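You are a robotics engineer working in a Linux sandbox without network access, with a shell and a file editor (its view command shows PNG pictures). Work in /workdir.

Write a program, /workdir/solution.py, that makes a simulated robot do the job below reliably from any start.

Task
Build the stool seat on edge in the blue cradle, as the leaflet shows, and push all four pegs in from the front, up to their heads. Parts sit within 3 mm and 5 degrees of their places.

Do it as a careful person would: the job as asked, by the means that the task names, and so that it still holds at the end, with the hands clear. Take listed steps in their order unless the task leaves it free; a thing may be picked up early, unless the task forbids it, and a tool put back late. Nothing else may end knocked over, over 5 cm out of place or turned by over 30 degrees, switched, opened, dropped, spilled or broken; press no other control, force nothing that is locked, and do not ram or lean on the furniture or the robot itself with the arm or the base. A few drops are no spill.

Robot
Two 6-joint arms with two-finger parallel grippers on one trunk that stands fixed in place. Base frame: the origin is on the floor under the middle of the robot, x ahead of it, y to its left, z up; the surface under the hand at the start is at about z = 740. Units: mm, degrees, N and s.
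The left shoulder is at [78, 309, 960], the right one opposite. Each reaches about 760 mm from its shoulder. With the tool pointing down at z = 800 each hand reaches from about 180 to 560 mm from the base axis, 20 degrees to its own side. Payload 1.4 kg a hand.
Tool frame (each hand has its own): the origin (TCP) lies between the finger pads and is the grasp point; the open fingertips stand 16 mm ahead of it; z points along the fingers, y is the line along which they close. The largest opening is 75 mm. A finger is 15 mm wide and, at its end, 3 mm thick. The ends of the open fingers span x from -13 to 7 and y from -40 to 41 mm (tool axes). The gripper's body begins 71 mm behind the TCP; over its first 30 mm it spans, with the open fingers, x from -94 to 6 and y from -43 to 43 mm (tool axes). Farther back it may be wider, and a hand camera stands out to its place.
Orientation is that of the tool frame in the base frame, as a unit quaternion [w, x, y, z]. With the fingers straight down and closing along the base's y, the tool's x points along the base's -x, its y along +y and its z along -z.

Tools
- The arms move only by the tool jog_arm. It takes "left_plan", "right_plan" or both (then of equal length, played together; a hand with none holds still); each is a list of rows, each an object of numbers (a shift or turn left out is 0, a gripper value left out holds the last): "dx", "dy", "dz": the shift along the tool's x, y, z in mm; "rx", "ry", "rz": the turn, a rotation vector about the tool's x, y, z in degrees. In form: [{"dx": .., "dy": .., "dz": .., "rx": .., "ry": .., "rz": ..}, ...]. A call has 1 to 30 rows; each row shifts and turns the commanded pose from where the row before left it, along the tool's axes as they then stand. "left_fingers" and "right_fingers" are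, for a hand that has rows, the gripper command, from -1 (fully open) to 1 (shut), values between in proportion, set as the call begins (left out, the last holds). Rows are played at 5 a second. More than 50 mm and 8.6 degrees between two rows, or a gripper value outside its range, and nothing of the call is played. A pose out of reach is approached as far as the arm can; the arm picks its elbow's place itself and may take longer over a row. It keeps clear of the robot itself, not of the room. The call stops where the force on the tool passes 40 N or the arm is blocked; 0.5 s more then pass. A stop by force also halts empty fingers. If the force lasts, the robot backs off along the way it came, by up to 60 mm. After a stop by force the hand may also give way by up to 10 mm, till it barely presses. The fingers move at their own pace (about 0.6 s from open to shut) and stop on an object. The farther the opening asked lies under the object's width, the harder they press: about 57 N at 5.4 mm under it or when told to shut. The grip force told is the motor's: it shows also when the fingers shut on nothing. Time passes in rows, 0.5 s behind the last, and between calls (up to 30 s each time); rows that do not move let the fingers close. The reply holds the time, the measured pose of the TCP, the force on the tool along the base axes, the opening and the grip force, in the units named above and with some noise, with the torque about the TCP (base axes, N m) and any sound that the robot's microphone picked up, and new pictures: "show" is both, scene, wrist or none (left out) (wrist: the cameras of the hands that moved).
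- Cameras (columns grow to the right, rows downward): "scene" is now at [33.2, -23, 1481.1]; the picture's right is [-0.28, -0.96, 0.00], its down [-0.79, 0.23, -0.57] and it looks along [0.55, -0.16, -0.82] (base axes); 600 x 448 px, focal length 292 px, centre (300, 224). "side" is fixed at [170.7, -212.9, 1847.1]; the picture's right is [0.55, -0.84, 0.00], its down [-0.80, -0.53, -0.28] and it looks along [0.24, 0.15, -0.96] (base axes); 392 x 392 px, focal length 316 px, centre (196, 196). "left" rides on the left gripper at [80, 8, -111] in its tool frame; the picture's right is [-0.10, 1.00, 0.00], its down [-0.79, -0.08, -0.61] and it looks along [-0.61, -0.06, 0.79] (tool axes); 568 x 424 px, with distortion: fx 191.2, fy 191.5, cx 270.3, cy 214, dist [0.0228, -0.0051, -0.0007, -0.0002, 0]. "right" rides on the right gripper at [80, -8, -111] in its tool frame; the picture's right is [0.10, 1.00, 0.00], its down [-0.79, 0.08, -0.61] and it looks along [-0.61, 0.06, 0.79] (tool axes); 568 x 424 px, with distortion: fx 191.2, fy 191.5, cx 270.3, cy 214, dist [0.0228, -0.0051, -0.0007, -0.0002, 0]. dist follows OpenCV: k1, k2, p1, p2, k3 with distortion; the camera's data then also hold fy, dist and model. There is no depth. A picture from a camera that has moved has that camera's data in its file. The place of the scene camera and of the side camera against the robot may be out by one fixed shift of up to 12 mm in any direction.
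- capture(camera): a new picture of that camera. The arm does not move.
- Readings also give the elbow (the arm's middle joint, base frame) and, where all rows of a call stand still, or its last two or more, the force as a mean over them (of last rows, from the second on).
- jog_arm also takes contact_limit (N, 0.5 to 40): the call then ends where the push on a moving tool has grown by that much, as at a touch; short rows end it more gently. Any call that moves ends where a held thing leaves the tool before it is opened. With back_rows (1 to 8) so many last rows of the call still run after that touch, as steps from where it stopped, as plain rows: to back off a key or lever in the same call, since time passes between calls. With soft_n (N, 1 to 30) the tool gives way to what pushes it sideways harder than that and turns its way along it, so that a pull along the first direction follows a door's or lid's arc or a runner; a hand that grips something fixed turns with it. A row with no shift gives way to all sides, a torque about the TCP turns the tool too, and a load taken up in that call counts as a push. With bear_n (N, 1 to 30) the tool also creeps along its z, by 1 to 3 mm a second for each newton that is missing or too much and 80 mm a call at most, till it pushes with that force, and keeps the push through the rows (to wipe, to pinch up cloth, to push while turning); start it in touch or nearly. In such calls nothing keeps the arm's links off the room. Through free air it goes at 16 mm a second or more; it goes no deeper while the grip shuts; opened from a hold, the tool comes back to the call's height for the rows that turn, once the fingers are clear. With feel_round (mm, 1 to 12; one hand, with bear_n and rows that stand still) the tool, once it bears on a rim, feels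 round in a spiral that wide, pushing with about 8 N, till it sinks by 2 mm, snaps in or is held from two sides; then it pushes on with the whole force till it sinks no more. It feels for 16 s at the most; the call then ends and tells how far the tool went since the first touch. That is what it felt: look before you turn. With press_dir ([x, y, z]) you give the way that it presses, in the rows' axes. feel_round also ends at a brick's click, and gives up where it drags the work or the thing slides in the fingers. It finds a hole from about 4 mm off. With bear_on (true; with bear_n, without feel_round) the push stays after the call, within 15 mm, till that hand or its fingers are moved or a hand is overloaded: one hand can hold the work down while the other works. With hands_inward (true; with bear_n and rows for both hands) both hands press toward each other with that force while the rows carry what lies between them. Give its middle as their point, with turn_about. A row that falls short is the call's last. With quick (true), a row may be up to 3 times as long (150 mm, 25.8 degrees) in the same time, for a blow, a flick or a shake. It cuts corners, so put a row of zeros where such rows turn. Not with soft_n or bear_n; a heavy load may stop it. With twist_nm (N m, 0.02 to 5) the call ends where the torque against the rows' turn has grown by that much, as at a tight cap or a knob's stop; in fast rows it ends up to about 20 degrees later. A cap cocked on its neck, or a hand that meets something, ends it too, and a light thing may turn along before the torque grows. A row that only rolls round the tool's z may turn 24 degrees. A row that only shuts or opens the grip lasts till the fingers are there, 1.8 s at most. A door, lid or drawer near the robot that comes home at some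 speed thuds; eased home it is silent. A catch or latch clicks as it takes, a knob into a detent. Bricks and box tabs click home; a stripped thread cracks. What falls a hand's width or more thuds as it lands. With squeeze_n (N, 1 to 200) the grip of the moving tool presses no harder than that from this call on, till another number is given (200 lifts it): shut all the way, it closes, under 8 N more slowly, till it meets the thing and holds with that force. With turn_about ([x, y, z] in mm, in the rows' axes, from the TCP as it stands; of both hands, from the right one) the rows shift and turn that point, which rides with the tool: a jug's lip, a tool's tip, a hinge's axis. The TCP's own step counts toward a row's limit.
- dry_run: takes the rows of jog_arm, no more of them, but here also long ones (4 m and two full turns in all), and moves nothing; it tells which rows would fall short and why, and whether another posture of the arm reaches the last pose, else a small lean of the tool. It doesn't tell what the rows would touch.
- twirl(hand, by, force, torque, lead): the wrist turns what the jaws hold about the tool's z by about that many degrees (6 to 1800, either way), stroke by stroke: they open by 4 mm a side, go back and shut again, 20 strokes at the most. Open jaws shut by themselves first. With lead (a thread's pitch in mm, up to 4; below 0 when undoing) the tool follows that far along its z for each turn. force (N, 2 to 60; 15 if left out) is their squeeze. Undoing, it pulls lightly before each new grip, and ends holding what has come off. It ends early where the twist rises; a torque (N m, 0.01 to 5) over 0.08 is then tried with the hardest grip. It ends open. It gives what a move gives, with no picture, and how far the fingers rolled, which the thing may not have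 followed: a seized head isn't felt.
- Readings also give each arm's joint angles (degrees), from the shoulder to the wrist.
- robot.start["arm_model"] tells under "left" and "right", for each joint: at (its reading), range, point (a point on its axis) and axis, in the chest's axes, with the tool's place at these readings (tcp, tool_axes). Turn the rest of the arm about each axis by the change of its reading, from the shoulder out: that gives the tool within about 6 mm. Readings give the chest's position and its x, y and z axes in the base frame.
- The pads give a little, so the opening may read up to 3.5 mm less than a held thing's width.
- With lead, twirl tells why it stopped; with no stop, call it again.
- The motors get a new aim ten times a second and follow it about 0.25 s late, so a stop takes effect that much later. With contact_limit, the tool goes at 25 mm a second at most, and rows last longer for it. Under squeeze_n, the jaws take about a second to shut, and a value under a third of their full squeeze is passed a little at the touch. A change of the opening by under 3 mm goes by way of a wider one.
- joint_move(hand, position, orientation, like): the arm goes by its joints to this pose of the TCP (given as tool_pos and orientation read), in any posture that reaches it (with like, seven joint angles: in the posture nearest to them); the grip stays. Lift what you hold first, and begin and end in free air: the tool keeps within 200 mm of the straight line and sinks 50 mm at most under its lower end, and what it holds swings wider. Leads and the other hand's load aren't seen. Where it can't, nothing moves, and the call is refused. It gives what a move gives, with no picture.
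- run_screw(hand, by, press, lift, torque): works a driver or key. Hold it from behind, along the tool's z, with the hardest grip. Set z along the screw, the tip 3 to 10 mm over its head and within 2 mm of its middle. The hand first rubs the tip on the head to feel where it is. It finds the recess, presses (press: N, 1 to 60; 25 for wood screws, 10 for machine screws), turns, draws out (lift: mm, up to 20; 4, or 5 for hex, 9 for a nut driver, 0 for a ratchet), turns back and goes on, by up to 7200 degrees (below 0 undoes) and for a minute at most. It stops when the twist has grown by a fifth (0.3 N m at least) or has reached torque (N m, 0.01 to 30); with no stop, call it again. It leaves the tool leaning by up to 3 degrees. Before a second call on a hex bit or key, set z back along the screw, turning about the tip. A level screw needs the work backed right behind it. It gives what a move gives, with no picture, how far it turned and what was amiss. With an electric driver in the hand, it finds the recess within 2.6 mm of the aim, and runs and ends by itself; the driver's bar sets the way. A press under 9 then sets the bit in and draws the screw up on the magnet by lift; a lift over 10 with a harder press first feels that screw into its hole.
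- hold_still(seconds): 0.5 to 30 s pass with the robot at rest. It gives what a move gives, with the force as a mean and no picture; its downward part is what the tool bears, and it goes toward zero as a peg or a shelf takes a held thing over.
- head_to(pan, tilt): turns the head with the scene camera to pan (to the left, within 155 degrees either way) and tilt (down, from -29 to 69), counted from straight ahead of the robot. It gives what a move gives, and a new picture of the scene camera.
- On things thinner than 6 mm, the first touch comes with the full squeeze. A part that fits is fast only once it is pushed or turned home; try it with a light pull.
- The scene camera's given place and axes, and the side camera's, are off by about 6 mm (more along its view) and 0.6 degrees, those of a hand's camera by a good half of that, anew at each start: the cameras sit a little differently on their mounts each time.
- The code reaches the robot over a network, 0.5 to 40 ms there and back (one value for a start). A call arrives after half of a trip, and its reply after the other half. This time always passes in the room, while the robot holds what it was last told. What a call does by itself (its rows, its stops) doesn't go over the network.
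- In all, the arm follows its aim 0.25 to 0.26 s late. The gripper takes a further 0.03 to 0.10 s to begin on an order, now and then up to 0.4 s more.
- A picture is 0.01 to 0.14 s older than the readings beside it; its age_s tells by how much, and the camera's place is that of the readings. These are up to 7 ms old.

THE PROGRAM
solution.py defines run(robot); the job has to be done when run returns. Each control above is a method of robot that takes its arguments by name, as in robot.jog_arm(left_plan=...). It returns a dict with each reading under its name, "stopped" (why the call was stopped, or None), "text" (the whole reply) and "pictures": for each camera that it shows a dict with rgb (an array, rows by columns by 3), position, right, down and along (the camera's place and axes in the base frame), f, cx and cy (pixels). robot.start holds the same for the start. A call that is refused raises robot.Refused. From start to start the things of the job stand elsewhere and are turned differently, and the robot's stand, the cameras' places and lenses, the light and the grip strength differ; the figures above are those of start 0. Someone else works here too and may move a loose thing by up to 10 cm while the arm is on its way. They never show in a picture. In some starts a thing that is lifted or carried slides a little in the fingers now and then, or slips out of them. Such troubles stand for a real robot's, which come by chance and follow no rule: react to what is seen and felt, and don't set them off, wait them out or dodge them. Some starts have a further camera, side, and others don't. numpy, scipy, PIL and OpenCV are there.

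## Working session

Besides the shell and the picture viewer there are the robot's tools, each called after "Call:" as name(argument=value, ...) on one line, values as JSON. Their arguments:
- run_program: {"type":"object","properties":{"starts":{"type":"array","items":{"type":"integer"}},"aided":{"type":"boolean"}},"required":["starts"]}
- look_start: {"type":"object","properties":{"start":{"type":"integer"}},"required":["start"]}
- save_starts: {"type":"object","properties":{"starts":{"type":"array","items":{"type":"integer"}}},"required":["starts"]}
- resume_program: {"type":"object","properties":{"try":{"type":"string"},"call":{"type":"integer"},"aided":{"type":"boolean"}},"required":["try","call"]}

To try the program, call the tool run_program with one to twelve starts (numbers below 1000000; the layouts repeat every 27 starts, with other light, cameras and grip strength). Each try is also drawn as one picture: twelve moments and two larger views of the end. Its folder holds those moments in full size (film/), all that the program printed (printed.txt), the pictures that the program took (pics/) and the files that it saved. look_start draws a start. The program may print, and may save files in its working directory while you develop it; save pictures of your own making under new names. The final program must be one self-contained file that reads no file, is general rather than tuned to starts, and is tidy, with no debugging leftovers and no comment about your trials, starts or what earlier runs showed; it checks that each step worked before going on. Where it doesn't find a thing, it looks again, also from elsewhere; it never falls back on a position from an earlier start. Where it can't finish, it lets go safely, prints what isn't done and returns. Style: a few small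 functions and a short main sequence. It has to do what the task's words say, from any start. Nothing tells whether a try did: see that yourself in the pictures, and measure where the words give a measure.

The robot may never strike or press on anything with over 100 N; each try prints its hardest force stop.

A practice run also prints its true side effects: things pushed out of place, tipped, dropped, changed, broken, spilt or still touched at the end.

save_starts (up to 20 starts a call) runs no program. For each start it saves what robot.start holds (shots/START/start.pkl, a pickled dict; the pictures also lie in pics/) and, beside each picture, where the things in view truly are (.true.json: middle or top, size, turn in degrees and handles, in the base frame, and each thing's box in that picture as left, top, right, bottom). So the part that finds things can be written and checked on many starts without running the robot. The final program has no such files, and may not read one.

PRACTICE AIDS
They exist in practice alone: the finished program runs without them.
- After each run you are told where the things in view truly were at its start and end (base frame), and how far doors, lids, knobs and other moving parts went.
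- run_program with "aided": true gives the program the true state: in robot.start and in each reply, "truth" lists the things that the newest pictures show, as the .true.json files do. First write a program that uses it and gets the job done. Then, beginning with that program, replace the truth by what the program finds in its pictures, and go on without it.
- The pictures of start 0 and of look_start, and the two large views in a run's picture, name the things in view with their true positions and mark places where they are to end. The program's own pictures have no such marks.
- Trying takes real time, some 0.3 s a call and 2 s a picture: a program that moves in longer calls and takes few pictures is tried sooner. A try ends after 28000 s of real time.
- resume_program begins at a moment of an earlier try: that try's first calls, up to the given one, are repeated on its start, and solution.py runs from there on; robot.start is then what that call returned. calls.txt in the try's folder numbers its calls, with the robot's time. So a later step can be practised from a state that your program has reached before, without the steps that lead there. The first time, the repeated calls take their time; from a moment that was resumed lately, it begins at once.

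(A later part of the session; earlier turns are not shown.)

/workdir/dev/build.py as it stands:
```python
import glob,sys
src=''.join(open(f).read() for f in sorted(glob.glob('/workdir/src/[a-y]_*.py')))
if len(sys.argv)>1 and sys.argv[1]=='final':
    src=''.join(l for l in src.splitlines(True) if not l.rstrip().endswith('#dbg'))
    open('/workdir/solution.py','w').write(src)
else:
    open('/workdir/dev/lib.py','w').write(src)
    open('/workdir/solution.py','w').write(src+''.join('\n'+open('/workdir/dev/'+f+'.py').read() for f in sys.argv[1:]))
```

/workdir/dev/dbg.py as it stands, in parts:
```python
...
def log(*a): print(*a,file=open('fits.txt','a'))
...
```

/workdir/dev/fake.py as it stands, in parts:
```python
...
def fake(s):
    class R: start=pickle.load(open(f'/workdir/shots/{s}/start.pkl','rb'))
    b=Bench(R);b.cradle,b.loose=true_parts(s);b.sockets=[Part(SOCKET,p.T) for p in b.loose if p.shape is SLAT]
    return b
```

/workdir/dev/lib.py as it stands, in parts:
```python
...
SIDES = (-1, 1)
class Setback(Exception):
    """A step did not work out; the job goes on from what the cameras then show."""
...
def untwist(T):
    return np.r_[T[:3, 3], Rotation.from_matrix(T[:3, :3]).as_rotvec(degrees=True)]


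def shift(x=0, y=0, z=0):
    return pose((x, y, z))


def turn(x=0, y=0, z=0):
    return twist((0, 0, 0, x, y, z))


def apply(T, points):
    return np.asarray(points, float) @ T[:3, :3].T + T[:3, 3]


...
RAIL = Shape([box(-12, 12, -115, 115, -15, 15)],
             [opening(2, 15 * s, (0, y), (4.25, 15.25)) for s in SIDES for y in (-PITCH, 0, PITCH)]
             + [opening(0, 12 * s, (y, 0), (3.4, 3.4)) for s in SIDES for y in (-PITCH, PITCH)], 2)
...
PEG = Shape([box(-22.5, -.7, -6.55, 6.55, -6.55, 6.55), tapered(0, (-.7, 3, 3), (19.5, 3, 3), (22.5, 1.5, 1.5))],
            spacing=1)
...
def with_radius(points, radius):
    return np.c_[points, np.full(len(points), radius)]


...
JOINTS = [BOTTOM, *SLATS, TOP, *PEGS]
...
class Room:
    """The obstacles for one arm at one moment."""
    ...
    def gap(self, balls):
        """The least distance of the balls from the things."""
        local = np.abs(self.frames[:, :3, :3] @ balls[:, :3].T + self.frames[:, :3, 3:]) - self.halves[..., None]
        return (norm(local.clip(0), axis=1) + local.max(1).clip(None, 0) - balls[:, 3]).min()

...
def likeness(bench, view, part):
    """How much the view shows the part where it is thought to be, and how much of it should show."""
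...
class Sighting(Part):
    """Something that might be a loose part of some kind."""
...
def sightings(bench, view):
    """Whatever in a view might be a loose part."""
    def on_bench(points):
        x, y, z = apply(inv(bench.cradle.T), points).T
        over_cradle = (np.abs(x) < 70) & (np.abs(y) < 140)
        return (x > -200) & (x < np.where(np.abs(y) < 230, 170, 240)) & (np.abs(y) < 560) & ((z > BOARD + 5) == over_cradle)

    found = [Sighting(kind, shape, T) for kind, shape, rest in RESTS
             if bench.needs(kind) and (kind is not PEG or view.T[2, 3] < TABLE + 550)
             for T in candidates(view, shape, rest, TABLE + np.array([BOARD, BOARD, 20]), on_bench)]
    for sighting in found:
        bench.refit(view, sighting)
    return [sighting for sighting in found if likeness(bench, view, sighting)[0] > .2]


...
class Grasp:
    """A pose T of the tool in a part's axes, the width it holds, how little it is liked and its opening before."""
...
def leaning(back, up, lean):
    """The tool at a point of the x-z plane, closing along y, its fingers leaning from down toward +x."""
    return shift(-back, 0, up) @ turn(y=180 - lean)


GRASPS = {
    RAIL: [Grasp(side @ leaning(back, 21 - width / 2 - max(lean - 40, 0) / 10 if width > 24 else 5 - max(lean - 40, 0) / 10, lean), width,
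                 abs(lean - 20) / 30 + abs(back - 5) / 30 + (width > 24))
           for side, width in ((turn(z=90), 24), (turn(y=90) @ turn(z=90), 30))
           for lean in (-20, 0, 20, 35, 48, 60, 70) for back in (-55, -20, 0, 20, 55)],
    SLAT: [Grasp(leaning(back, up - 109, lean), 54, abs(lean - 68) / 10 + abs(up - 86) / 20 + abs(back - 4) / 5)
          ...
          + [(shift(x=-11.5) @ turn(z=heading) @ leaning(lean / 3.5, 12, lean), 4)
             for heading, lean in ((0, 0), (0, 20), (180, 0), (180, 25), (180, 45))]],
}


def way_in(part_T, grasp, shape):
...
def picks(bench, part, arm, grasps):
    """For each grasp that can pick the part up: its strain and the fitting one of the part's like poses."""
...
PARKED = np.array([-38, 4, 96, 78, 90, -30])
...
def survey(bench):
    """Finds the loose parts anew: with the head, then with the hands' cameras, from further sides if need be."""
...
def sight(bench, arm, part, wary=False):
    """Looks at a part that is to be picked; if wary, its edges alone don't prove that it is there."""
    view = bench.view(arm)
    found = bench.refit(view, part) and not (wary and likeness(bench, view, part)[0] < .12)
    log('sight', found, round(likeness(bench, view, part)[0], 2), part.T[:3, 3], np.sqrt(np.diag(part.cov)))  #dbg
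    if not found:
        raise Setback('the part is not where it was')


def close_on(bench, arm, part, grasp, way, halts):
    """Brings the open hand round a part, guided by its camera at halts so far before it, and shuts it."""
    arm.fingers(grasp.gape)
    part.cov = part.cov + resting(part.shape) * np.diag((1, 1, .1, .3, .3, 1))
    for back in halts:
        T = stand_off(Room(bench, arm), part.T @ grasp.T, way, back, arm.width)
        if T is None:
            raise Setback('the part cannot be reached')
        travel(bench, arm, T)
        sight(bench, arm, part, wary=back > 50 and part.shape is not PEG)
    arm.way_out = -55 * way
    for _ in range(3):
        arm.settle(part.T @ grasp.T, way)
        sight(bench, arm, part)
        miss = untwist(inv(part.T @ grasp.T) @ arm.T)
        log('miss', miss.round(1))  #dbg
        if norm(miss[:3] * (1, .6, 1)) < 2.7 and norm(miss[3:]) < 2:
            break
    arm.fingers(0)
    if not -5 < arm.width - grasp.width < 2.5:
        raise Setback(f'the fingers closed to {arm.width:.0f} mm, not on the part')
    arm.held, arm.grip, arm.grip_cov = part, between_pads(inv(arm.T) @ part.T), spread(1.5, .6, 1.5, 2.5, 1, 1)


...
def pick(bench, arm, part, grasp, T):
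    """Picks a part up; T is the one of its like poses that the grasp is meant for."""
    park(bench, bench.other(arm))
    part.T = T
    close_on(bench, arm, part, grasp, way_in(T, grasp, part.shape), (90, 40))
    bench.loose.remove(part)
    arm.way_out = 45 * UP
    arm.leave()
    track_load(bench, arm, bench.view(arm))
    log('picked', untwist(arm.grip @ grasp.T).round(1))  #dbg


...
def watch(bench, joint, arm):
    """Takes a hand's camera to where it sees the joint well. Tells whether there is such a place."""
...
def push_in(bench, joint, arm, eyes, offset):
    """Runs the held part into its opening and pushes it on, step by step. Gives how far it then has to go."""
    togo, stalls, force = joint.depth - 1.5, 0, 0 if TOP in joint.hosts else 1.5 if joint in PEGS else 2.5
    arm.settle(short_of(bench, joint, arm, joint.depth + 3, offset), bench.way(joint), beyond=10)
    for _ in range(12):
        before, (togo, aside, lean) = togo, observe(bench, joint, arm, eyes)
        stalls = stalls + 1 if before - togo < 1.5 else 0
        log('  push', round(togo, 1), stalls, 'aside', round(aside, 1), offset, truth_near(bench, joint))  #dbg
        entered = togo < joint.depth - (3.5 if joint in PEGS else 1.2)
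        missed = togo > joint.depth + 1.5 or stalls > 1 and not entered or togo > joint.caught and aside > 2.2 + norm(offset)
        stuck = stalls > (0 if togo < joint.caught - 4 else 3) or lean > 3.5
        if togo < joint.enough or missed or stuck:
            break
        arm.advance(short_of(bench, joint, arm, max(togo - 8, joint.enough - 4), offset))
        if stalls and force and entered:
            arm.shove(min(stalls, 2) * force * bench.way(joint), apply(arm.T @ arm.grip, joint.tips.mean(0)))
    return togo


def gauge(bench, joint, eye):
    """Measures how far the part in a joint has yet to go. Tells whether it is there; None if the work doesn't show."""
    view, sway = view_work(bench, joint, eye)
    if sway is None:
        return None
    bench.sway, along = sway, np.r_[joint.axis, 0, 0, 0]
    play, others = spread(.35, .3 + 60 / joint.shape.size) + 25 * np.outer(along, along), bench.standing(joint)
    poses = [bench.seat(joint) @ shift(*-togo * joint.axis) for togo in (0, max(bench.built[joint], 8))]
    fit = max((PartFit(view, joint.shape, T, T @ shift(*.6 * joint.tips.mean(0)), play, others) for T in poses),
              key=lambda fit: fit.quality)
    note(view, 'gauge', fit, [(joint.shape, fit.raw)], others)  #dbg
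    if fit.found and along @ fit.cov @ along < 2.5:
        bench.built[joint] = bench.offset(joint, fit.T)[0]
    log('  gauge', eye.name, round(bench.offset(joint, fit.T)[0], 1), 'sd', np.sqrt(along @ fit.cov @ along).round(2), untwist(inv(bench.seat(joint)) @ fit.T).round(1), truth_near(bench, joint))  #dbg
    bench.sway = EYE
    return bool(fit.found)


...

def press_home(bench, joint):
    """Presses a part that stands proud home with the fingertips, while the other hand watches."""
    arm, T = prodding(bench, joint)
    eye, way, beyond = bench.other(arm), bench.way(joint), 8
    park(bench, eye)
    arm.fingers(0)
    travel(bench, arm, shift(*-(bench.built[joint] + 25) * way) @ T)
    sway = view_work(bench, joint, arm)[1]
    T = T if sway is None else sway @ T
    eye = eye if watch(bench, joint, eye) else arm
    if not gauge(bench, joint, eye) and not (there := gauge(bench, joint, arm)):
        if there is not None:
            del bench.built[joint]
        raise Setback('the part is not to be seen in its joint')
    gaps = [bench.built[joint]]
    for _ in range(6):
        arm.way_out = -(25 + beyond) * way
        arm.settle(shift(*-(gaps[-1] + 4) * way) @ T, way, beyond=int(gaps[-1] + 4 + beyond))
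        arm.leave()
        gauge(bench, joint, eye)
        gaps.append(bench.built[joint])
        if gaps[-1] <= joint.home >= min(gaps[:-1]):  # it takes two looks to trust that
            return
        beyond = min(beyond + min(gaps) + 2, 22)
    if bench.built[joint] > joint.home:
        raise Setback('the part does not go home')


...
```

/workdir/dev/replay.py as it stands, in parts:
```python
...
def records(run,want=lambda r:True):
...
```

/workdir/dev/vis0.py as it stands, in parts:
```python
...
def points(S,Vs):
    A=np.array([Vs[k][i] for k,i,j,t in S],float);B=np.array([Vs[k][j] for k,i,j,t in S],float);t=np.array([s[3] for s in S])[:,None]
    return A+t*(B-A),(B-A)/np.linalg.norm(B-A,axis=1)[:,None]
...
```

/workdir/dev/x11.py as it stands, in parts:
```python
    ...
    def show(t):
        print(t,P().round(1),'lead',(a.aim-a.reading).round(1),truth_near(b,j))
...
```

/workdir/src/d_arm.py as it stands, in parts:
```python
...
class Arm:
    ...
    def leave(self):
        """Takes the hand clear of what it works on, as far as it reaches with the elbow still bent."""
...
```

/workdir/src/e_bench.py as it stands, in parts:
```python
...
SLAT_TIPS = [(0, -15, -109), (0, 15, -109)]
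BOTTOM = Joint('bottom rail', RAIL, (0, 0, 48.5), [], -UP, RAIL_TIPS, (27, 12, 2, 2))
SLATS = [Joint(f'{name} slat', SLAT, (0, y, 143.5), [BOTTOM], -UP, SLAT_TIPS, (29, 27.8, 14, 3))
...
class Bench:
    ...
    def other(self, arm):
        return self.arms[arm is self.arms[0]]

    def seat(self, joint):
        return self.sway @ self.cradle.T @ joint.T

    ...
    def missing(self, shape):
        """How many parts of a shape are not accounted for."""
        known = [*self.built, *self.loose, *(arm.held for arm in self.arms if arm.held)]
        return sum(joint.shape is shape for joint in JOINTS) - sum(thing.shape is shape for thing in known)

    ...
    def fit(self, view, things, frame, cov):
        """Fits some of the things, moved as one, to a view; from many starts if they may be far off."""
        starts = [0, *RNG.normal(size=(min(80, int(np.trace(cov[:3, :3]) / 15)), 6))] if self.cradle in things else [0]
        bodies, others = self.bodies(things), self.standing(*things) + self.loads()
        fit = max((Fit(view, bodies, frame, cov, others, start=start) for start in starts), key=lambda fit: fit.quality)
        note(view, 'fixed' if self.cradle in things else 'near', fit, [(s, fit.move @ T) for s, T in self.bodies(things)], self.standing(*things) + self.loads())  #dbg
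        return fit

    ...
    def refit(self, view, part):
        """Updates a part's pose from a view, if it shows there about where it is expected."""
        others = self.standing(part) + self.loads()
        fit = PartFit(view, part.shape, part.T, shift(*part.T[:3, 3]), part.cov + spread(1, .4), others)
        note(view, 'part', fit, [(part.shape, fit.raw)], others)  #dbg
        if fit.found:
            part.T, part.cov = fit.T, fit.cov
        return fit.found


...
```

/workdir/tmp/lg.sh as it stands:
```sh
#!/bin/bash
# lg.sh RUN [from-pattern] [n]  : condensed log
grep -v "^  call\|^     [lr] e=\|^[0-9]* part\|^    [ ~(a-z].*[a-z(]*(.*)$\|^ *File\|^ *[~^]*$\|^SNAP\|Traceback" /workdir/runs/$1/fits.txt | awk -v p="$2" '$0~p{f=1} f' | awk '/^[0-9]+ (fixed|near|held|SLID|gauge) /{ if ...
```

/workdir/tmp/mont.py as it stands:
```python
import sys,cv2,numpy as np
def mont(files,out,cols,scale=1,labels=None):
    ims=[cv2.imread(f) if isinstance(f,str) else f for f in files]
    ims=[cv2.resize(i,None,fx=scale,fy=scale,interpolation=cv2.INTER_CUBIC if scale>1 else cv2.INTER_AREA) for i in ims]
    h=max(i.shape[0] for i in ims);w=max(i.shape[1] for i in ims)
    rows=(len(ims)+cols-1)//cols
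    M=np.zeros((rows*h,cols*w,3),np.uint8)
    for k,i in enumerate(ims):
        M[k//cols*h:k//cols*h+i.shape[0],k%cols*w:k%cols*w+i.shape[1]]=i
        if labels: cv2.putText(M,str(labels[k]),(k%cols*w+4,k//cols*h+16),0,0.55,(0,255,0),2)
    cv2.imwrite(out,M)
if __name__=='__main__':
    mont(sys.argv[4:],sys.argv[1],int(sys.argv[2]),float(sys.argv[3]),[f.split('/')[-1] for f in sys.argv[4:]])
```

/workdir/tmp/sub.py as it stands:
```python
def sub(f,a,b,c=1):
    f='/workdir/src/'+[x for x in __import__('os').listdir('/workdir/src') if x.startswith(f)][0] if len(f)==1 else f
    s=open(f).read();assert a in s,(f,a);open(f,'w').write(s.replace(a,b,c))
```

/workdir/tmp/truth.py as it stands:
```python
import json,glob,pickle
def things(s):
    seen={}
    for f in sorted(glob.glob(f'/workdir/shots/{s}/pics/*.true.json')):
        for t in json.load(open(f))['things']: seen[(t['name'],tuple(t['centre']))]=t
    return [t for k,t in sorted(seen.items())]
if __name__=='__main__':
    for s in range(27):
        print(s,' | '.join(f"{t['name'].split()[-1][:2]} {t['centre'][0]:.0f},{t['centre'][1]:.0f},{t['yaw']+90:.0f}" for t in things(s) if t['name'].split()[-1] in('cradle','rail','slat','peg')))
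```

View /workdir/tmp/m.jpg

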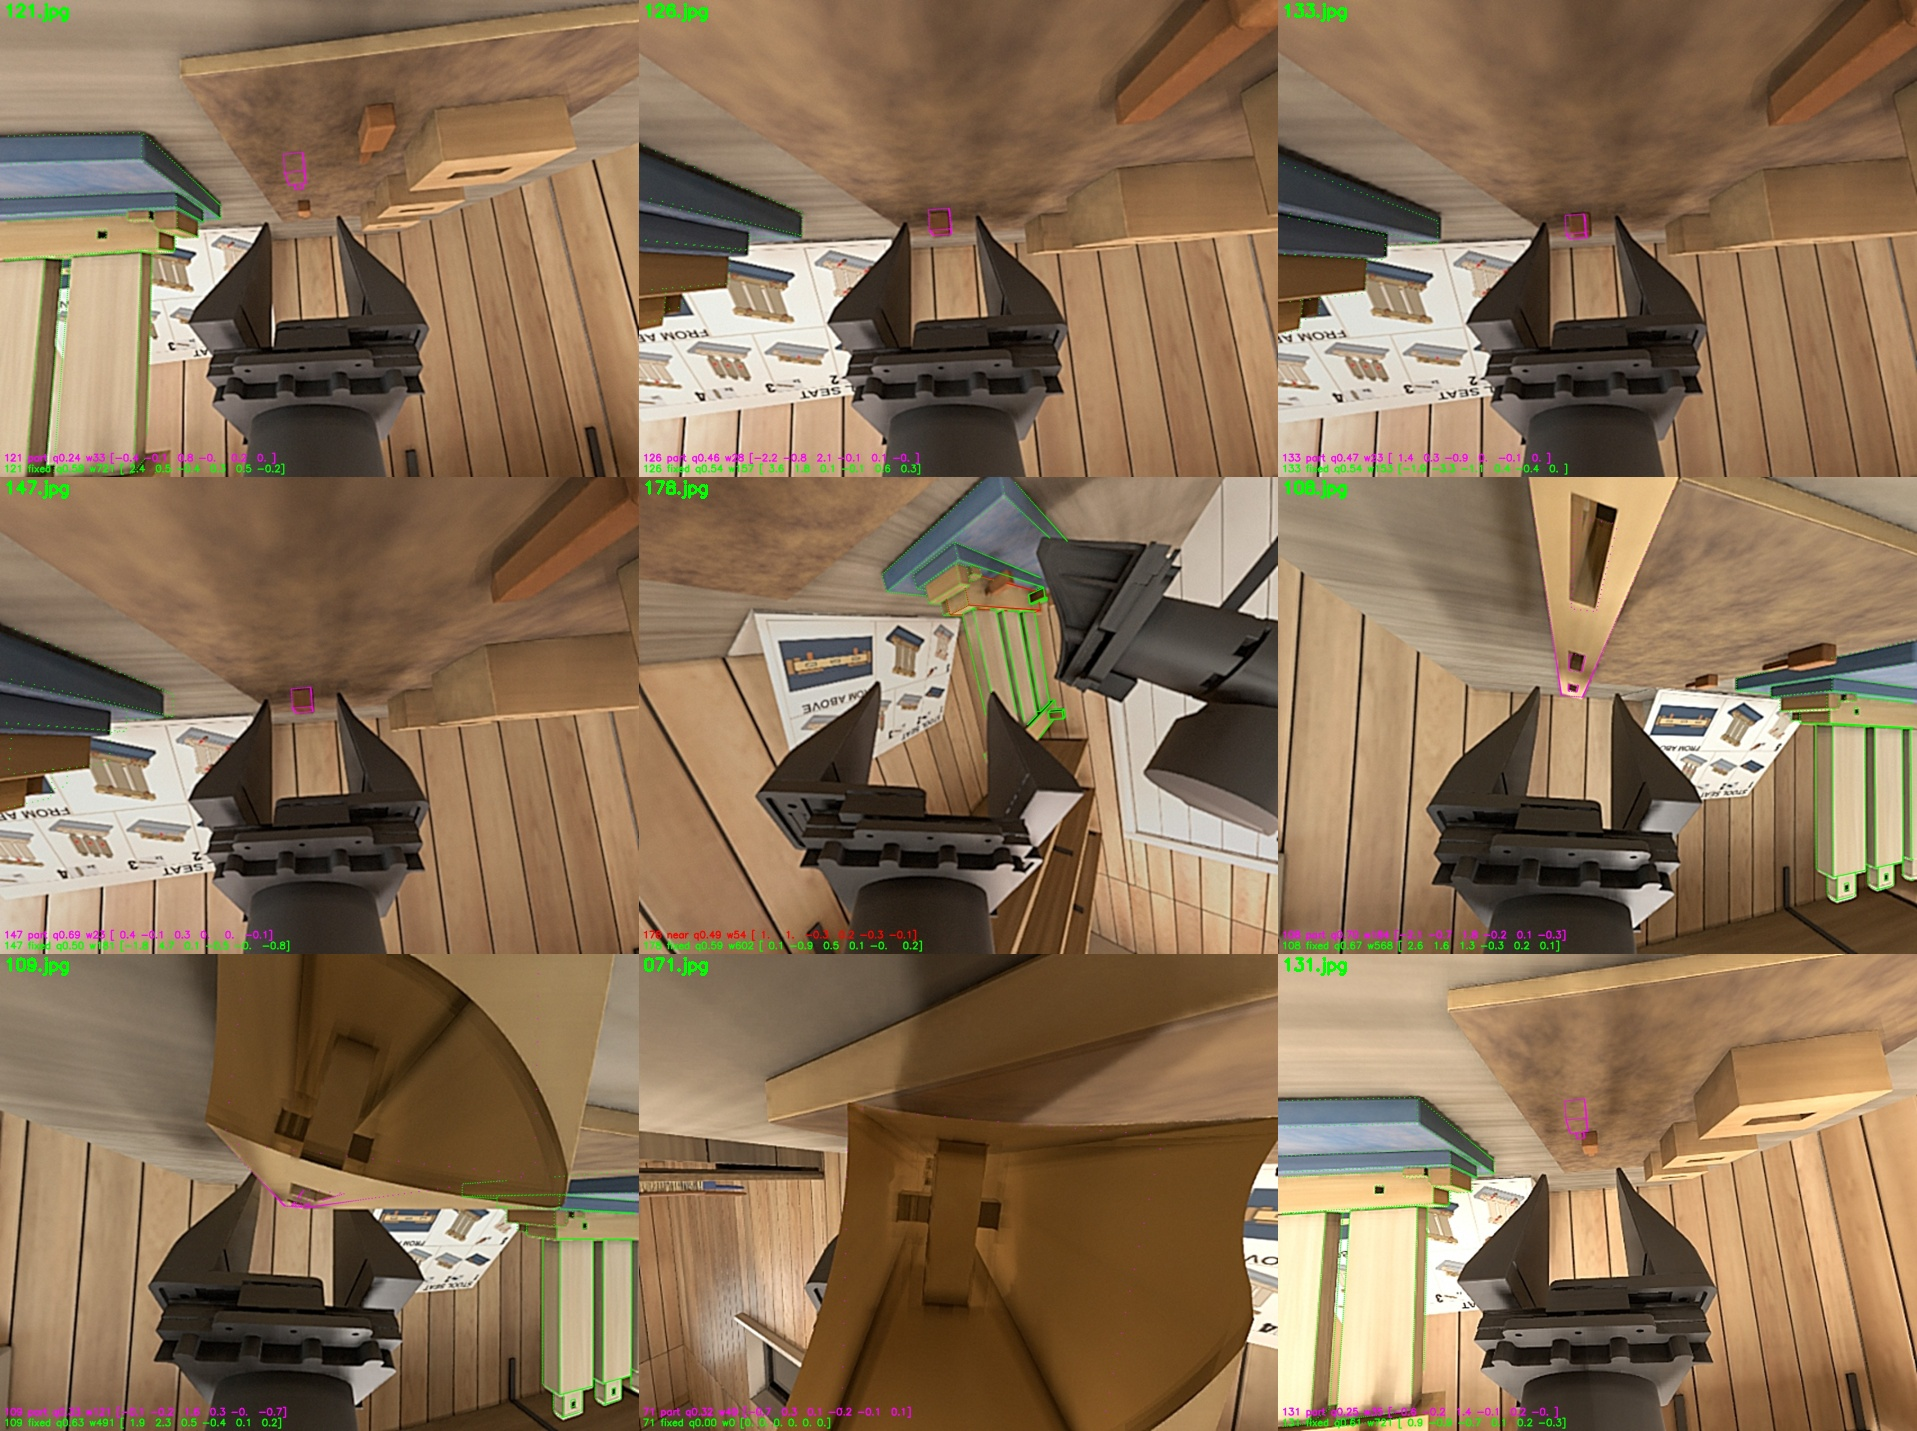

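```bash
cd /workdir; tmp/lg.sh 044_start83 "## top rail" 22 250; tmp/lg.sh 044_start79 "## top rail" 16 250; cat > tmp/a.py <<'E'
import sys; sys.path[:0]=['/workdir/dev','/workdir/tmp']
from replay import *
for run,ns in (('044_start83',(107,108,109,114)),('044_start79',(69,70,71))):
  for r in records(run,lambda r:r['what']=='part' and r['n'] in ns):
    T=r['bodies'][0][1];print(run,r['n'],'camera in rail',apply(inv(T),r['T'][:3,3]).round(1),'tool',untwist(inv(T)@r['T']@inv(r['mount'])).round(1),[t for t in r['truth'] if 'rail' in t[0]])
E
python3 tmp/a.py
```

```text
 |## top rail None |pick 4.7 right [ 473.94 -502.15 757.43] [ 0. 0. 4.2 -98.86 98.86 44.01]107 f0.75/560 |sight True 0.68 [ 474.38 -499.96 761.6 ] [0.94 0.36 0.71 1.18 0.3 0.09]
108 f0.67/568 |sight True 0.46 [ 472.31 -500.7 763.37] [0.74 0.24 0.33 0.73 0.17 0.05]
109 f0.63/491 |sight False 0.15 [ 472.31 -500.7 763.37] [0.74 0.24 0.33 0.73 0.17 0.05] |<run_path>.Setback: the part is not where it was |## top rail None |cradle [np.float64(0.77), np.float64(0.42), np.float64(0.77), np.float64(0.77)]
110 f0.72/1079
111 f0.67/460 |pick 4.7 right [ 471.15 -505.42 762.78] [ 0. 0. 4.2 -98.86 98.86 44.01]
112 f0.69/520 |sight True 0.71 [ 471.05 -502.48 763.75] [0.95 0.33 0.75 0.95 0.25 0.07]
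113 f0.72/487 |sight True 0.6 [ 471.96 -501.39 763.2 ] [0.74 0.24 0.35 0.73 0.15 0.05]
114 f0.63/438 |sight False 0.09 [ 471.96 -501.39 763.2 ] [0.74 0.24 0.35 0.73 0.15 0.05] |<run_path>.Setback: the part is not where it was |## top rail None |cradle [np.float64(0.77), np.float64(0.57), np.float64(0.77), np.float64(0.77)]
115 f0.75/832
116 f0.76/440
117 f0.77/745
118 f0.69/612 |pick 4.8 right [ 475.48 -500.67 758.25] [ 0. 0. 4.2 -98.86 98.86 44.01]
119 f0.71/541 |sight True 0.77 [ 471.84 -500.01 762.61] [0.9 0.28 0.68 0.86 0.24 0.07]
120 f0.72/469 |sight True 0.67 [ 470.89 -499.18 763.25] [0.73 0.23 0.32 0.55 0.12 0.05]
121 f0.66/402 |sight True 0.43 [ 470.89 -498.75 764.15] [0.7 0.25 0.13 0.12 0.05 0.1 ] |miss [-3.3 -1.4 0.5 0.6 -0.2 -1. ]
122 f0.65/415 |sight True 0.5 [ 471.15 -498.79 764.09] [0.7 0.26 0.12 0.09 0.05 0.1 ] |miss [-1.3 -0.1 0.4 0.6 0.1 -0.5]
123 f0.70/486 h0.75/119 |picked [ 0.9 -0.2 -0.3 -0.5 -0.1 0.8] |effort 3.1 None
124 f0.68/385 n0.73/386 h0.88/231 | l [-4.1 -3.7 50.7 0. -0.5 1. ] [50.8 5.5] sway [ 0.4 0.2 -0. 0.6]
125 f0.63/382 n0.66/382 h0.86/207 | l [ 0.1 0. 30.6 -0.4 1. -0.8] [31.2 1.4] sway [0.5 0.3 0. 0.2]
126 f0.61/379 n0.66/378 h0.85/164 | l [ 2. -0.7 28.5 0.6 -1.6 -0. ] [29.4 2.4] sway [ 0.3 0.4 -0.1 0.1] | push 29.4 1 aside 2.4 [0. 0. 0.] slat[ 2 64 144]1 rail[ 0 -8 267]2
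127 f0.66/378 n0.68/376 h0.84/203 | l [-0.8 -0.8 31.4 -0.2 0.2 -0.1] [31.6 0.9] sway [ 0.3 0.1 -0.2 0.2]
128 f0.40/374 n0.72/377 h0.84/166 | l [-2.6 -0.6 28.8 0.1 -1.6 -0.4] [28.9 2.7] sway [ 2. 0.8 -0. 0.8] | push 28.9 1 aside 2.7 [0. 0. 0.] slat[ 1 64 144]0 rail[ -2 -8 268]1

 |## top rail None |pick 3.5 right [ 443.97 -438.19 764.39] [ 0. 0. 3. -90.73 90.73 52.38]69 f0.00/0 |sight True 0.55 [ 438.92 -437.74 765.12] [0.86 0.47 0.59 0.67 0.43 0.08]
70 f0.00/0 |sight True 0.36 [ 438.78 -437.53 763.61] [0.71 0.42 0.23 0.48 0.32 0.08]
71 f0.00/0 |sight False 0.0 [ 438.78 -437.53 763.61] [0.71 0.42 0.23 0.48 0.32 0.08] |<run_path>.Setback: the part is not where it was |## top rail None |cradle [np.float64(0.76), np.float64(0.53), np.float64(0.76), np.float64(0.76)]
72 f0.71/952
73 f0.77/760 |pick 4.3 right [ 444.04 -438.3 764.32] [ -0. -20. 5. -116.4 116.4 20.53]
74 f0.86/59 |sight True 0.8 [ 443.31 -438.55 766.4 ] [0.74 0.4 1.1 0.78 0.48 0.07]
75 f0.95/9 |sight True 0.67 [ 441.64 -437.39 765.34] [0.65 0.36 0.71 0.74 0.46 0.07]
76 f0.00/0 |sight True 0.5 [ 440.16 -436.43 765.12] [0.65 0.31 0.49 0.21 0.13 0.04] |miss [-0. -0.1 -0.1 0.3 0.5 0. ]
77 f0.96/15 h0.84/250 |picked [ 1.1 0.1 -0.6 -0.3 -0.3 0.1] |effort inf 4.3
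78 f0.64/223 h0.82/258
79 f0.79/436 |sight True 0.08 [ 361.56 17.73 1067.94] [3.38 1.78 2.31 1.18 0.7 1.64]
80 f0.77/510 |sight True 0.1 [ 359.74 18.38 1068.26] [2.39 1.32 1.69 0.9 0.43 1.18] |miss [ 0.3 1.3 0.8 -0.5 -0. -0.3]
81 f0.78/529 h0.86/70 |taken [-0.5 -0. -1.8 0.1 -0.2 0.6] |effort 0.1 False
82 f0.76/587 n0.79/498 h0.83/297 | r [ 2.4 8.2 48.8 0.2 -0.6 1. ] [49. 8.3] sway [ 0.5 -0.1 0.2 0.3]
83 f0.73/590 n0.77/501 h0.84/247 | r [-1.2 -1.9 29.4 0.2 0.6 -0. ] [29.8 1.9] sway [ 0.4 -0. 0. 0.3]
84 f0.73/556 n0.76/462 h0.83/242 | r [-0.3 0.4 17.5 0.3 0.6 -0. ] [18. 0.5] sway [ 0.5 -0. 0.2 0.2] | push 18.0 0 aside 0.5 [0. 0. 0.] slat[ -8 76 144]0 rail[ -8 4 257]1

044_start83 107 camera in rail [   1.6 -127.   103.2] tool [ -1.1   4.2  90.  -98.2  98.4  43.7] [('mortised rail', [507.0, -121.0, 789.0], 90.0, 0), ('mortised rail', [469.0, -506.0, 762.0], -168.0, 15)]
044_start83 108 camera in rail [   2.6 -126.9   56.4] tool [ -2.3   4.3  42.7 -99.1  98.4  44.6] [('mortised rail', [507.0, -121.0, 789.0], 90.0, 0), ('mortised rail', [469.0, -506.0, 762.0], -168.0, 15)]
044_start83 109 camera in rail [   7.  -130.7   19.4] tool [  2.2   0.5   5.4 -99.4  97.9  43.7] [('mortised rail', [507.0, -121.0, 789.0], 90.0, 0), ('mortised rail', [470.0, -509.0, 762.0], -170.0, 15)]
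044_start83 114 camera in rail [   7.1 -130.6   20.6] tool [  3.7   0.6   7.3 -98.4  98.8  44.4] [('mortised rail', [507.0, -121.0, 789.0], 90.0, 0), ('mortised rail', [470.0, -509.0, 762.0], -170.0, 15)]
044_start79 69 camera in rail [   3.6 -138.8   76.1] tool [ -4.1  -2.   90.1 -91.7  90.2  50.7] [('mortised rail', [507.0, -20.0, 789.0], 90.0, 0), ('mortised rail', [438.0, -435.0, 763.0], 149.0, 6)]
044_start79 70 camera in rail [   5.1 -140.4   26.6] tool [ -2.1  -3.8  43.  -90.9  90.1  51.7] [('mortised rail', [507.0, -20.0, 789.0], 90.0, 0), ('mortised rail', [438.0, -435.0, 763.0], 149.0, 6)]
044_start79 71 camera in rail [   5.7 -131.6  -11.5] tool [ -1.1   5.    5.4 -90.5  90.7  52.7] [('mortised rail', [507.0, -20.0, 789.0], 90.0, 0), ('mortised rail', [438.0, -435.0, 763.0], 149.0, 6)]
```

```bash
cd /workdir; cat > tmp/pu.sh <<'E'
for d in /workdir/runs/$1_start*; do echo -n "== ${d##*start}"; grep -E "^##|^  push|^  gauge" $d/fits.txt | awk -v p="$2" '/^##/{on=($0~p); if(on)printf "\n%s %s %s:",$2,$3,$6; next} on&&/push/{printf " %s/%s",$2,$5} on&&/gauge/{printf " g%s",$3}' | grep -v ':$'; done
E
bash tmp/pu.sh 044 rail\ N | grep -v peg; grep -h " gauge q" runs/04[234]_*/fits.txt | awk '{q=substr($3,2); n++; if(q<.5)a++; else if(q<.56)b++} END{print n,a,b}'; tmp/lg.sh 044_start83 "## top rail" 60 250 | tail -38
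```

```text
== 79
bottom rail : 21.6/2.9 22.0/0.8 12.6/2.3 20.7/0.9 13.7/1.1 5.4/1.5 0.9/2.0 g0.2
top rail : 18.0/0.5 5.0/0.7 g0.5
== 80
bottom rail : 19.8/1.3 8.8/4.6 7.8/4.2 g1.1
bottom rail : 35.6/9.7 37.3/3.5 35.5/8.7 37.0/2.7 36.7/6.3 37.2/4.1
bottom rail : 36.0/3.2 35.7/2.2 35.6/1.5 36.1/7.7 35.8/5.8 35.8/5.9
bottom rail : 35.6/1.1 35.7/1.4 35.8/1.6 35.9/4.0 35.9/2.6 35.9/4.0
bottom rail : 36.0/3.1 36.1/3.0 36.0/1.7 36.0/1.8 36.0/4.5 36.0/2.2
bottom rail : 36.0/3.0 36.0/3.0 35.8/3.6 35.9/2.4 35.8/4.1 35.8/2.0
== 81
bottom rail : 18.9/0.3 11.9/0.3 4.5/0.8 1.8/1.5 g0.4
top rail : 19.6/1.5 8.2/1.9 g0.3
== 82
bottom rail : 17.3/2.4 17.7/1.0 8.6/0.9 0.9/0.8 g-0.4
top rail : 30.8/0.8 17.1/2.1 8.8/1.4 g0.6
== 83
bottom rail : 18.1/1.1 14.2/2.4 22.5/1.5 16.3/0.7 12.6/1.0 11.5/1.3 0.4/0.1 g-0.1
top rail : 29.4/2.4 28.9/2.7 20.2/1.4 11.9/1.3 g-1.4
== 85
bottom rail : 20.5/1.5 12.7/0.7 6.2/0.7 5.6/0.8 g0.4
top rail : 19.5/0.2 11.3/0.5 g-1.0
== 86
bottom rail : 21.2/1.1 15.7/2.0 12.5/2.2 20.7/0.9 13.6/1.8 12.0/2.1 11.7/1.7 0.0/0.4 g1.5
top rail : 17.4/0.4 13.2/0.4 g0.6
== 87
bottom rail : 20.4/4.1 19.1/3.2 22.4/2.3 17.2/2.2 11.9/2.2 11.3/2.0 0.3/0.6 g0.3
top rail : 30.3/2.5 31.6/2.0 21.8/2.2 6.0/1.0 g1.1
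427 4 6
130 f0.59/371 n0.72/371 h0.84/213 | l [ 0.7 0.2 31.8 -0.3 0.8 -0. ] [32.2 0.5] sway [ 0.6 0.5 -0.1 0.2]
131 f0.57/341 n0.69/341 h0.88/178 | l [ 1.2 0.2 19.8 -0.3 0.7 -0.2] [20.2 1.4] sway [ 0.1 0.5 -0.3 0.1] | push 20.2 0 aside 1.4 [1.6 0. 0. ] slat[ 0 64 144]0 rail[ -1 -7 259]0
132 f0.67/309 n0.69/307 h0.88/192 | l [ 1.3 0. 11.2 -0.5 0.1 0. ] [11.9 1.3] sway [ 0.4 0.2 -0.2 0.2] | push 11.9 0 aside 1.3 [1.6 0. 0. ] slat[ 0 64 144]0 rail[ 0 -7 250]1
133 f0.60/271 n0.73/272 g0.88/182 | gauge left -1.4 sd 0.11 [ 0.1 0.1 -1.5 0. 0.3 -0.1] slat[ 0 64 144]0 rail[ 0 -8 239]0 |## left peg of the top rail None |pick 1.0 right [ 571.48 -315. 756.56] [-20.5 0. 12. 0. 135. 0. ]
134 f0.60/703 |sight True 0.53 [ 570.65 -316.23 756.86] [2.72 0.25 2.11 0.92 0.71 0.49]
135 f0.53/555 |sight True 0.4 [ 571.57 -316.32 755.32] [2.37 0.23 1.19 0.85 0.55 0.45]
136 f0.50/376 |sight True 0.15 [ 572.96 -316.36 754.7 ] [2.13 0.32 0.55 0.84 0.62 0.56] |miss [-1.9 -1.5 -0.4 0.4 -0.5 -0. ]
137 f0.54/533 h0.81/29 |picked [ 0.6 0. -0.6 -1.2 1.1 0.1] |effort 0.0 False
138 f0.69/153 n0.78/504
139 f0.74/371 n0.80/364
138 h0.85/28 | r [-48.4 -2.9 1.7 -0.2 0.3 -0.1] [48.4 3. ] sway [ 3.2 1. -1.4 0.4]
139 h0.83/39 | l [-50.1 -3.4 1.6 -0.6 0. -1. ] [50.1 3.8] sway [ 3.2 -0.5 -0.3 0.8]
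140 f0.66/89 n0.76/561
141 f0.71/381 n0.80/318
140 h0.82/29 | r [-30.3 0.6 -1.4 0.3 0.6 0.4] [30.3 1.6] sway [ 3.8 0.8 -1.2 0.4]
141 h0.78/38 | l [-30.3 0.5 -1.6 0. 0.4 -0. ] [30.3 1.8] sway [ 3. -0.4 -0.3 0.8]
142 f0.66/60 n0.76/638
143 f0.72/380 n0.79/312
142 h0.83/32 | r [-16.9 -0.1 -0.1 0.2 0.4 0.4] [16.9 0.3] sway [ 4.6 0.8 -1.9 0.4]
143 h0.83/30 | l [-16.4 0.1 -0.2 0.1 -0.1 0.6] [16.4 0.3] sway [ 3.5 -0.3 -0.3 0.9] | push 16.4 0 aside 0.3 [0. 0. 0.] rail[ 0 -8 239]0 peg[-27 64 239]90
144 f0.72/52 n0.76/663
145 f0.70/378 n0.79/320
144 h0.83/32 | r [-9.4 0.1 -0.1 0.1 0.6 0.3] [9.4 0.3] sway [ 4.8 0.7 -2.2 0.4]
145 h0.72/26 | l [-9. 0.1 -0.3 -0.1 0.3 -0. ] [9. 0.4] sway [ 3.8 -0.1 -0.2 0.9] | push 9.0 0 aside 0.4 [0. 0. 0.] rail[ 0 -8 239]0 peg[-20 64 239]90
146 f0.70/53 n0.77/683
147 f0.69/374 n0.78/325
146 h0.83/32 | r [-6. 0.6 -0.1 0.2 0.2 0.3] [6. 0.7] sway [ 5.1 0.7 -2.4 0.5]
147 h0.82/24 | l [-5.2 0.8 -0.6 0.1 -0. 0.1] [5.2 0.8] sway [ 4. -0.3 -0.1 0.9] | push 5.2 0 aside 0.8 [0. 0. 0.] rail[ 0 -8 239]0 peg[-16 65 239]90 |## left peg of the top rail 5.198984519822599
148 f0.74/58 n0.77/596
149 f0.00/0 n0.82/355 g0.84/31 | gauge left 5.2 sd 0.56 [-5.1 -0.1 -1. -0.4 -3.5 0.7] rail[ 0 -8 239]0 peg[-16 65 238]94
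150 f0.91/20 n0.81/348 g0.88/24 | gauge left 0.1 sd 0.94 [-0. -0.1 -0.6 -0.6 -1.8 0.5] rail[ 0 -8 239]0 peg[-12 64 239]92
151 f0.86/27 n0.82/332 g0.83/26 | gauge left 0.7 sd 0.68 [-0.7 0.2 -0.6 -0.2 -1.9 -0.6] rail[ 0 -8 239]0 peg[-12 64 239]92 |## right peg of the top rail None |pick 1.3 right [448.31 143.89 755.53] [-20.5 0. 12. 0. 135. 0. ]
152 f0.64/899 |sight True 0.67 [449.86 144.28 755.7 ] [2.9 0.14 2.48 0.87 0.64 0.46]
153 f0.64/762 |sight True 0.46 [449.47 144.97 756.4 ] [2.3 0.2 1.12 0.83 0.51 0.46]
154 f0.64/529 |sight True 0.14 [449.29 145.85 757.22] [2.11 0.26 0.53 0.82 0.62 0.58] |miss [ 1.8 -2.2 -0.7 -0. -0.3 -0. ]
155 f0.64/771 S0.83/31 |picked [-1.9 0.1 -2.8 -0.3 3. 0.1] |effort 0.6 False
156 f0.76/215 n0.73/535
```

```bash
cd /workdir; PYTHONPATH=tmp python3 - <<'E'
from sub import sub
sub('e',"(27, 12, 2, 2)","(27, 5, 2, 2)")
sub('i',"""        missed = togo > joint.depth + 1.5 or stalls > 1 and not entered or togo > joint.caught and aside > 2.2 + norm(offset)
""","""        astray = stalls > 0 and togo > joint.caught and aside > 2.2 + norm(offset)
        missed = togo > joint.depth + 1.5 or stalls > 1 and not entered or astray
""")
sub('i',"""Tells whether it is there; None if the work doesn't show.\"\"\"""","""Tells whether it shows there.\"\"\"""")
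sub('i',"""    if sway is None:
        return None
    bench.sway, along""","""    if sway is None:
        return False
    bench.sway, along""")
sub('i',"    return bool(fit.found)\n","    return fit.found\n")
sub('i',"""    eye = eye if watch(bench, joint, eye) else arm
    if not gauge(bench, joint, eye) and not (there := gauge(bench, joint, arm)):
        if there is not None:
            del bench.built[joint]
        raise Setback('the part is not to be seen in its joint')
    gaps = [bench.built[joint]]
""","""    eye = eye if watch(bench, joint, eye) else arm
    gauge(bench, joint, eye)
    gaps = [bench.built[joint]]
""")
sub('i',"""        arm.leave()
        gauge(bench, joint, eye)
        gaps.append""","""        arm.leave()
        if not (gauge(bench, joint, eye) or look_again(bench, joint, arm)):
            raise Setback('the part is not to be seen in its joint')
        gaps.append""")
sub('i',"""def press_home(bench, joint):""","""def look_again(bench, joint, arm):
    \"\"\"Gauges a joint from other places. A part that doesn't show there counts as out of it if it is found elsewhere.\"\"\"
    eye = bench.other(arm)
    if any(watch(bench, joint, eye) and gauge(bench, joint, eye) for _ in range(2)) or gauge(bench, joint, arm):
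        return True
    togo = bench.built.pop(joint)
    with contextlib.suppress(Setback):
        survey(bench)
    if bench.missing(joint.shape):
        bench.built[joint] = togo
    return False


def press_home(bench, joint):""")
sub('f',"""    for sighting in found:
        bench.refit""","""    if BOTTOM not in bench.built:  # a rail may lie askew in the cradle
        found.append(Sighting(RAIL, RAIL, bench.seat(BOTTOM) @ shift(-2, 0, 4) @ turn(y=15)))
    for sighting in found:
        bench.refit""")
sub('h',"""    log('sight', found, round(likeness(bench, view, part)[0], 2), part.T[:3, 3], np.sqrt(np.diag(part.cov)))  #dbg
    if not found:
        raise Setback('the part is not where it was')
""","""    log('sight', found, round(likeness(bench, view, part)[0], 2), part.T[:3, 3], np.sqrt(np.diag(part.cov)))  #dbg
    return found
""")
sub('h',"""Looks at a part that is to be picked; if wary""","""Looks whether a part is still about where it was; if wary""")
sub('h',"""        sight(bench, arm, part, wary=back > 50 and part.shape is not PEG)
""","""        if not sight(bench, arm, part, wary=back > 50 and part.shape is not PEG):
            raise Setback('the part is not where it was')
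""")
sub('h',"""        sight(bench, arm, part)
        miss""","""        sight(bench, arm, part)  # from so near it may not show well; the fingers will tell
        miss""")
sub('g',"""             for heading, lean in ((0, 0), (0, 20), (180, 0), (180, 25), (180, 45))]],
""","""             for heading, lean in ((0, 0), (0, 20), (180, 0), (180, 25), (180, 45))]]
    + [Grasp(turn(z=90) @ leaning(lean / 3.5, 12, lean), 45, 7, 62) for lean in (0, 20, 40)]  # by its ends, from beside a wall
    + [Grasp(turn(z=-90) @ leaning(lean / 3.5, 12, lean), 45, 7, 62) for lean in (0, 20, 40)],
""")
E
cat tmp/plan.py; cat dev/fake.py
```

```text
import sys,time;sys.path[:0]=['/workdir/dev','/workdir/tmp']
import lib
from fake import *
lib.log=lambda *a:None
def job(s):
    b=fake(s);out=[];pr=[];t=time.time()
    for a in b.arms: a.reading=PARKED.astype(float)
    for j in JOINTS:
        fit={a:costs(placings(b,j,a,GRASPS[j.shape])) for a in b.arms};txt=''.join(a.name[0].upper() for a in b.arms if fit[a])+':'
        try: a,p,g,T=best_pick(b,j.shape,fit)
        except Setback: out.append(txt+'NOPICK');b.built[j]=0;continue
        c=picks(b,p,a,[g])[g][0];b.loose.remove(p);txt+=a.name[0]+f'{c:.0f}'
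        for k in range(3):
            h=Grasp(g.T@twist(RNG.normal(size=6)*[1.5,0,1.5,0,1.5,0]),g.width,0);pl=placings(b,j,a,[h],4)
            e=pl[h][0] if pl else np.inf
            plan=e>AWKWARD and meeting(b,j.shape,a,{h:0},takings(j.shape,a,b.other(a),fit))
            if pl and not(plan and plan[0]<e+1): txt+=f'+{pl[h][0]:.0f}';break
            if not plan: txt+='LAY';break
            a=b.other(a);g=plan[2];txt+=f'>{plan[0]:.0f}'
        else: txt+='LOOP'
        out.append(txt);b.built[j]=0
        try: pr.append(prodding(b,j)[0].name[0])
        except Setback: pr.append('-')
    return f'{s} {time.time()-t:.0f}s '+' '.join(out)+' '+''.join(pr)
if __name__=='__main__':
    from multiprocessing import Pool
    for r in Pool(2).imap(job,list(map(int,sys.argv[1:])) or range(27)): print(r,flush=True)
import sys,pickle,time; sys.path[:0]=['/workdir/dev','/workdir/tmp']
from lib import *
from truth import things
np.set_printoptions(suppress=True,precision=1,linewidth=200)
CR={8:(507,-20),9:(557,-70),10:(557,-70),11:(507,30),15:(507,80),16:(507,-70),17:(507,-20),18:(507,-20),19:(507,-70),21:(507,80),22:(507,30),26:(507,80)}
def true_parts(s):
    out=[];cr=None
    for t in things(s):
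        k=t['name'].split()[-1];T=shift(*t['centre'])@turn(z=t['yaw']+90)
        if k=='cradle': cr=shift(0,0,-30)@T
        if k=='rail': out.append(Part(RAIL,T@turn(y=90*(t['tilt']>45))))
        if k=='slat': out.append(Part(SLAT,T))
        if k=='peg': out.append(Part(PEG,T))
    return Part(CRADLE,cr if cr is not None else shift(*CR[s],740)),out
def fake(s):
    class R: start=pickle.load(open(f'/workdir/shots/{s}/start.pkl','rb'))
    b=Bench(R);b.cradle,b.loose=true_parts(s);b.sockets=[Part(SOCKET,p.T) for p in b.loose if p.shape is SLAT]
    return b
```

```bash
cd /workdir; export OMP_NUM_THREADS=1 OPENBLAS_NUM_THREADS=1; PYTHONPATH=tmp python3 - <<'E'
from sub import sub
sub('g',"""    + [Grasp(turn(z=90) @ leaning(lean / 3.5, 12, lean), 45, 7, 62) for lean in (0, 20, 40)]  # by its ends, from beside a wall
    + [Grasp(turn(z=-90) @ leaning(lean / 3.5, 12, lean), 45, 7, 62) for lean in (0, 20, 40)],
""","""    + [Grasp(turn(z=90 * s) @ leaning(lean / 3.5, 12, lean), 45, 7, 62) for s in SIDES for lean in (0, 20, 40)],  # by its ends
""")
E
python3 dev/build.py dbg; cat > tmp/mc.py <<'E'
import sys,time;sys.path[:0]=['/workdir/dev','/workdir/tmp']
import lib
from fake import *
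lib.log=lambda *a:None
def job(s):
    rng=np.random.default_rng(s);out=[]
    for k in range(8):
        b=fake(s)
        for a in b.arms: a.reading=PARKED.astype(float)
        for j in JOINTS[:5]: b.built[j]=0
        b.loose=[p for p in b.loose if p.shape is PEG];p=b.loose[k%4];T0=p.T.copy();b.loose=[p]
        for _ in range(100):
            d=rng.uniform(30,100);ang=rng.uniform(0,7);p.T=shift(d*np.cos(ang),d*np.sin(ang))@T0@turn(z=rng.normal()*10)
            b.loose=[];g=Room(b,b.arms[0],floor=-50).gap(with_radius(apply(p.T,PEG.points[::3]),0));b.loose=[p]
            if g>2: break
        f={a.name[0]:picks(b,p,a,GRASPS[PEG]) for a in b.arms}
        kinds={min(GRASPS[PEG].index(g) for g in v) for v in f.values() if v}
        out.append(f"{'NONE' if not kinds else 'ends' if min(kinds)>=24 else 'ok'}"+('' if kinds and min(kinds)<24 else f'({p.T[0,3]:.0f},{p.T[1,3]:.0f} gap{g:.0f})'))
    return f'{s} '+' '.join(out)
from multiprocessing import Pool
for r in Pool(2).imap(job,range(27)): print(r,flush=True)
E
time python3 tmp/mc.py
```

```text
0 ok ok ok ok ok ok ok ok
1 ok ok ok ok ok ok ok ok
2 ok ok ok ok ok ok ok ok
3 NONE(196,-415 gap9) ok ok ok ok NONE(354,-500 gap7) ok ok
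4 ok ok ok ok ok ok ends(531,240 gap12) ok
5 ok ok ok ok ok ok ok ok
6 ok ok ok ok ok ok ok ok
7 ok ok ok ok ok ok ok ok
8 ok ok ok ends(571,289 gap8) ok ok ok ok
9 ok ok ok ok ok ok ok ok
10 ok ok ok ok ok ok ok ok
11 ok ok ok ok ends(408,354 gap2) ok ok ok
12 ok ok ok ok ok ok ok ok
13 ok ok ok ok ok ok ok ok
14 ok ok ok ok ok ok ok ok
15 ok ok ok ok ok ok ok ok
16 ok ok ok ok ends(408,224 gap9) ok ok ok
17 ends(461,-170 gap3) ok ok ok ok ok ok ok
18 ok ok ends(491,132 gap3) ok ok ok ok NONE(629,-155 gap31)
19 ok ok ok ok ok ok ok ok
20 ok ok ok ok ok ok ok ok
21 ok ok ok ok ok ok ok ok
22 ok ok ok ok ok ok ok ok
23 ok ok ok ok ok ok ok ok
24 ok ok ok ok ok ok ok ok
25 ok ok ok ok ok ok ok ok
26 ends(423,369 gap8) ok ends(556,376 gap3) ok ok ok ok ok
real	1m20.667s
user	2m22.850s
sys	0m1.714s
```

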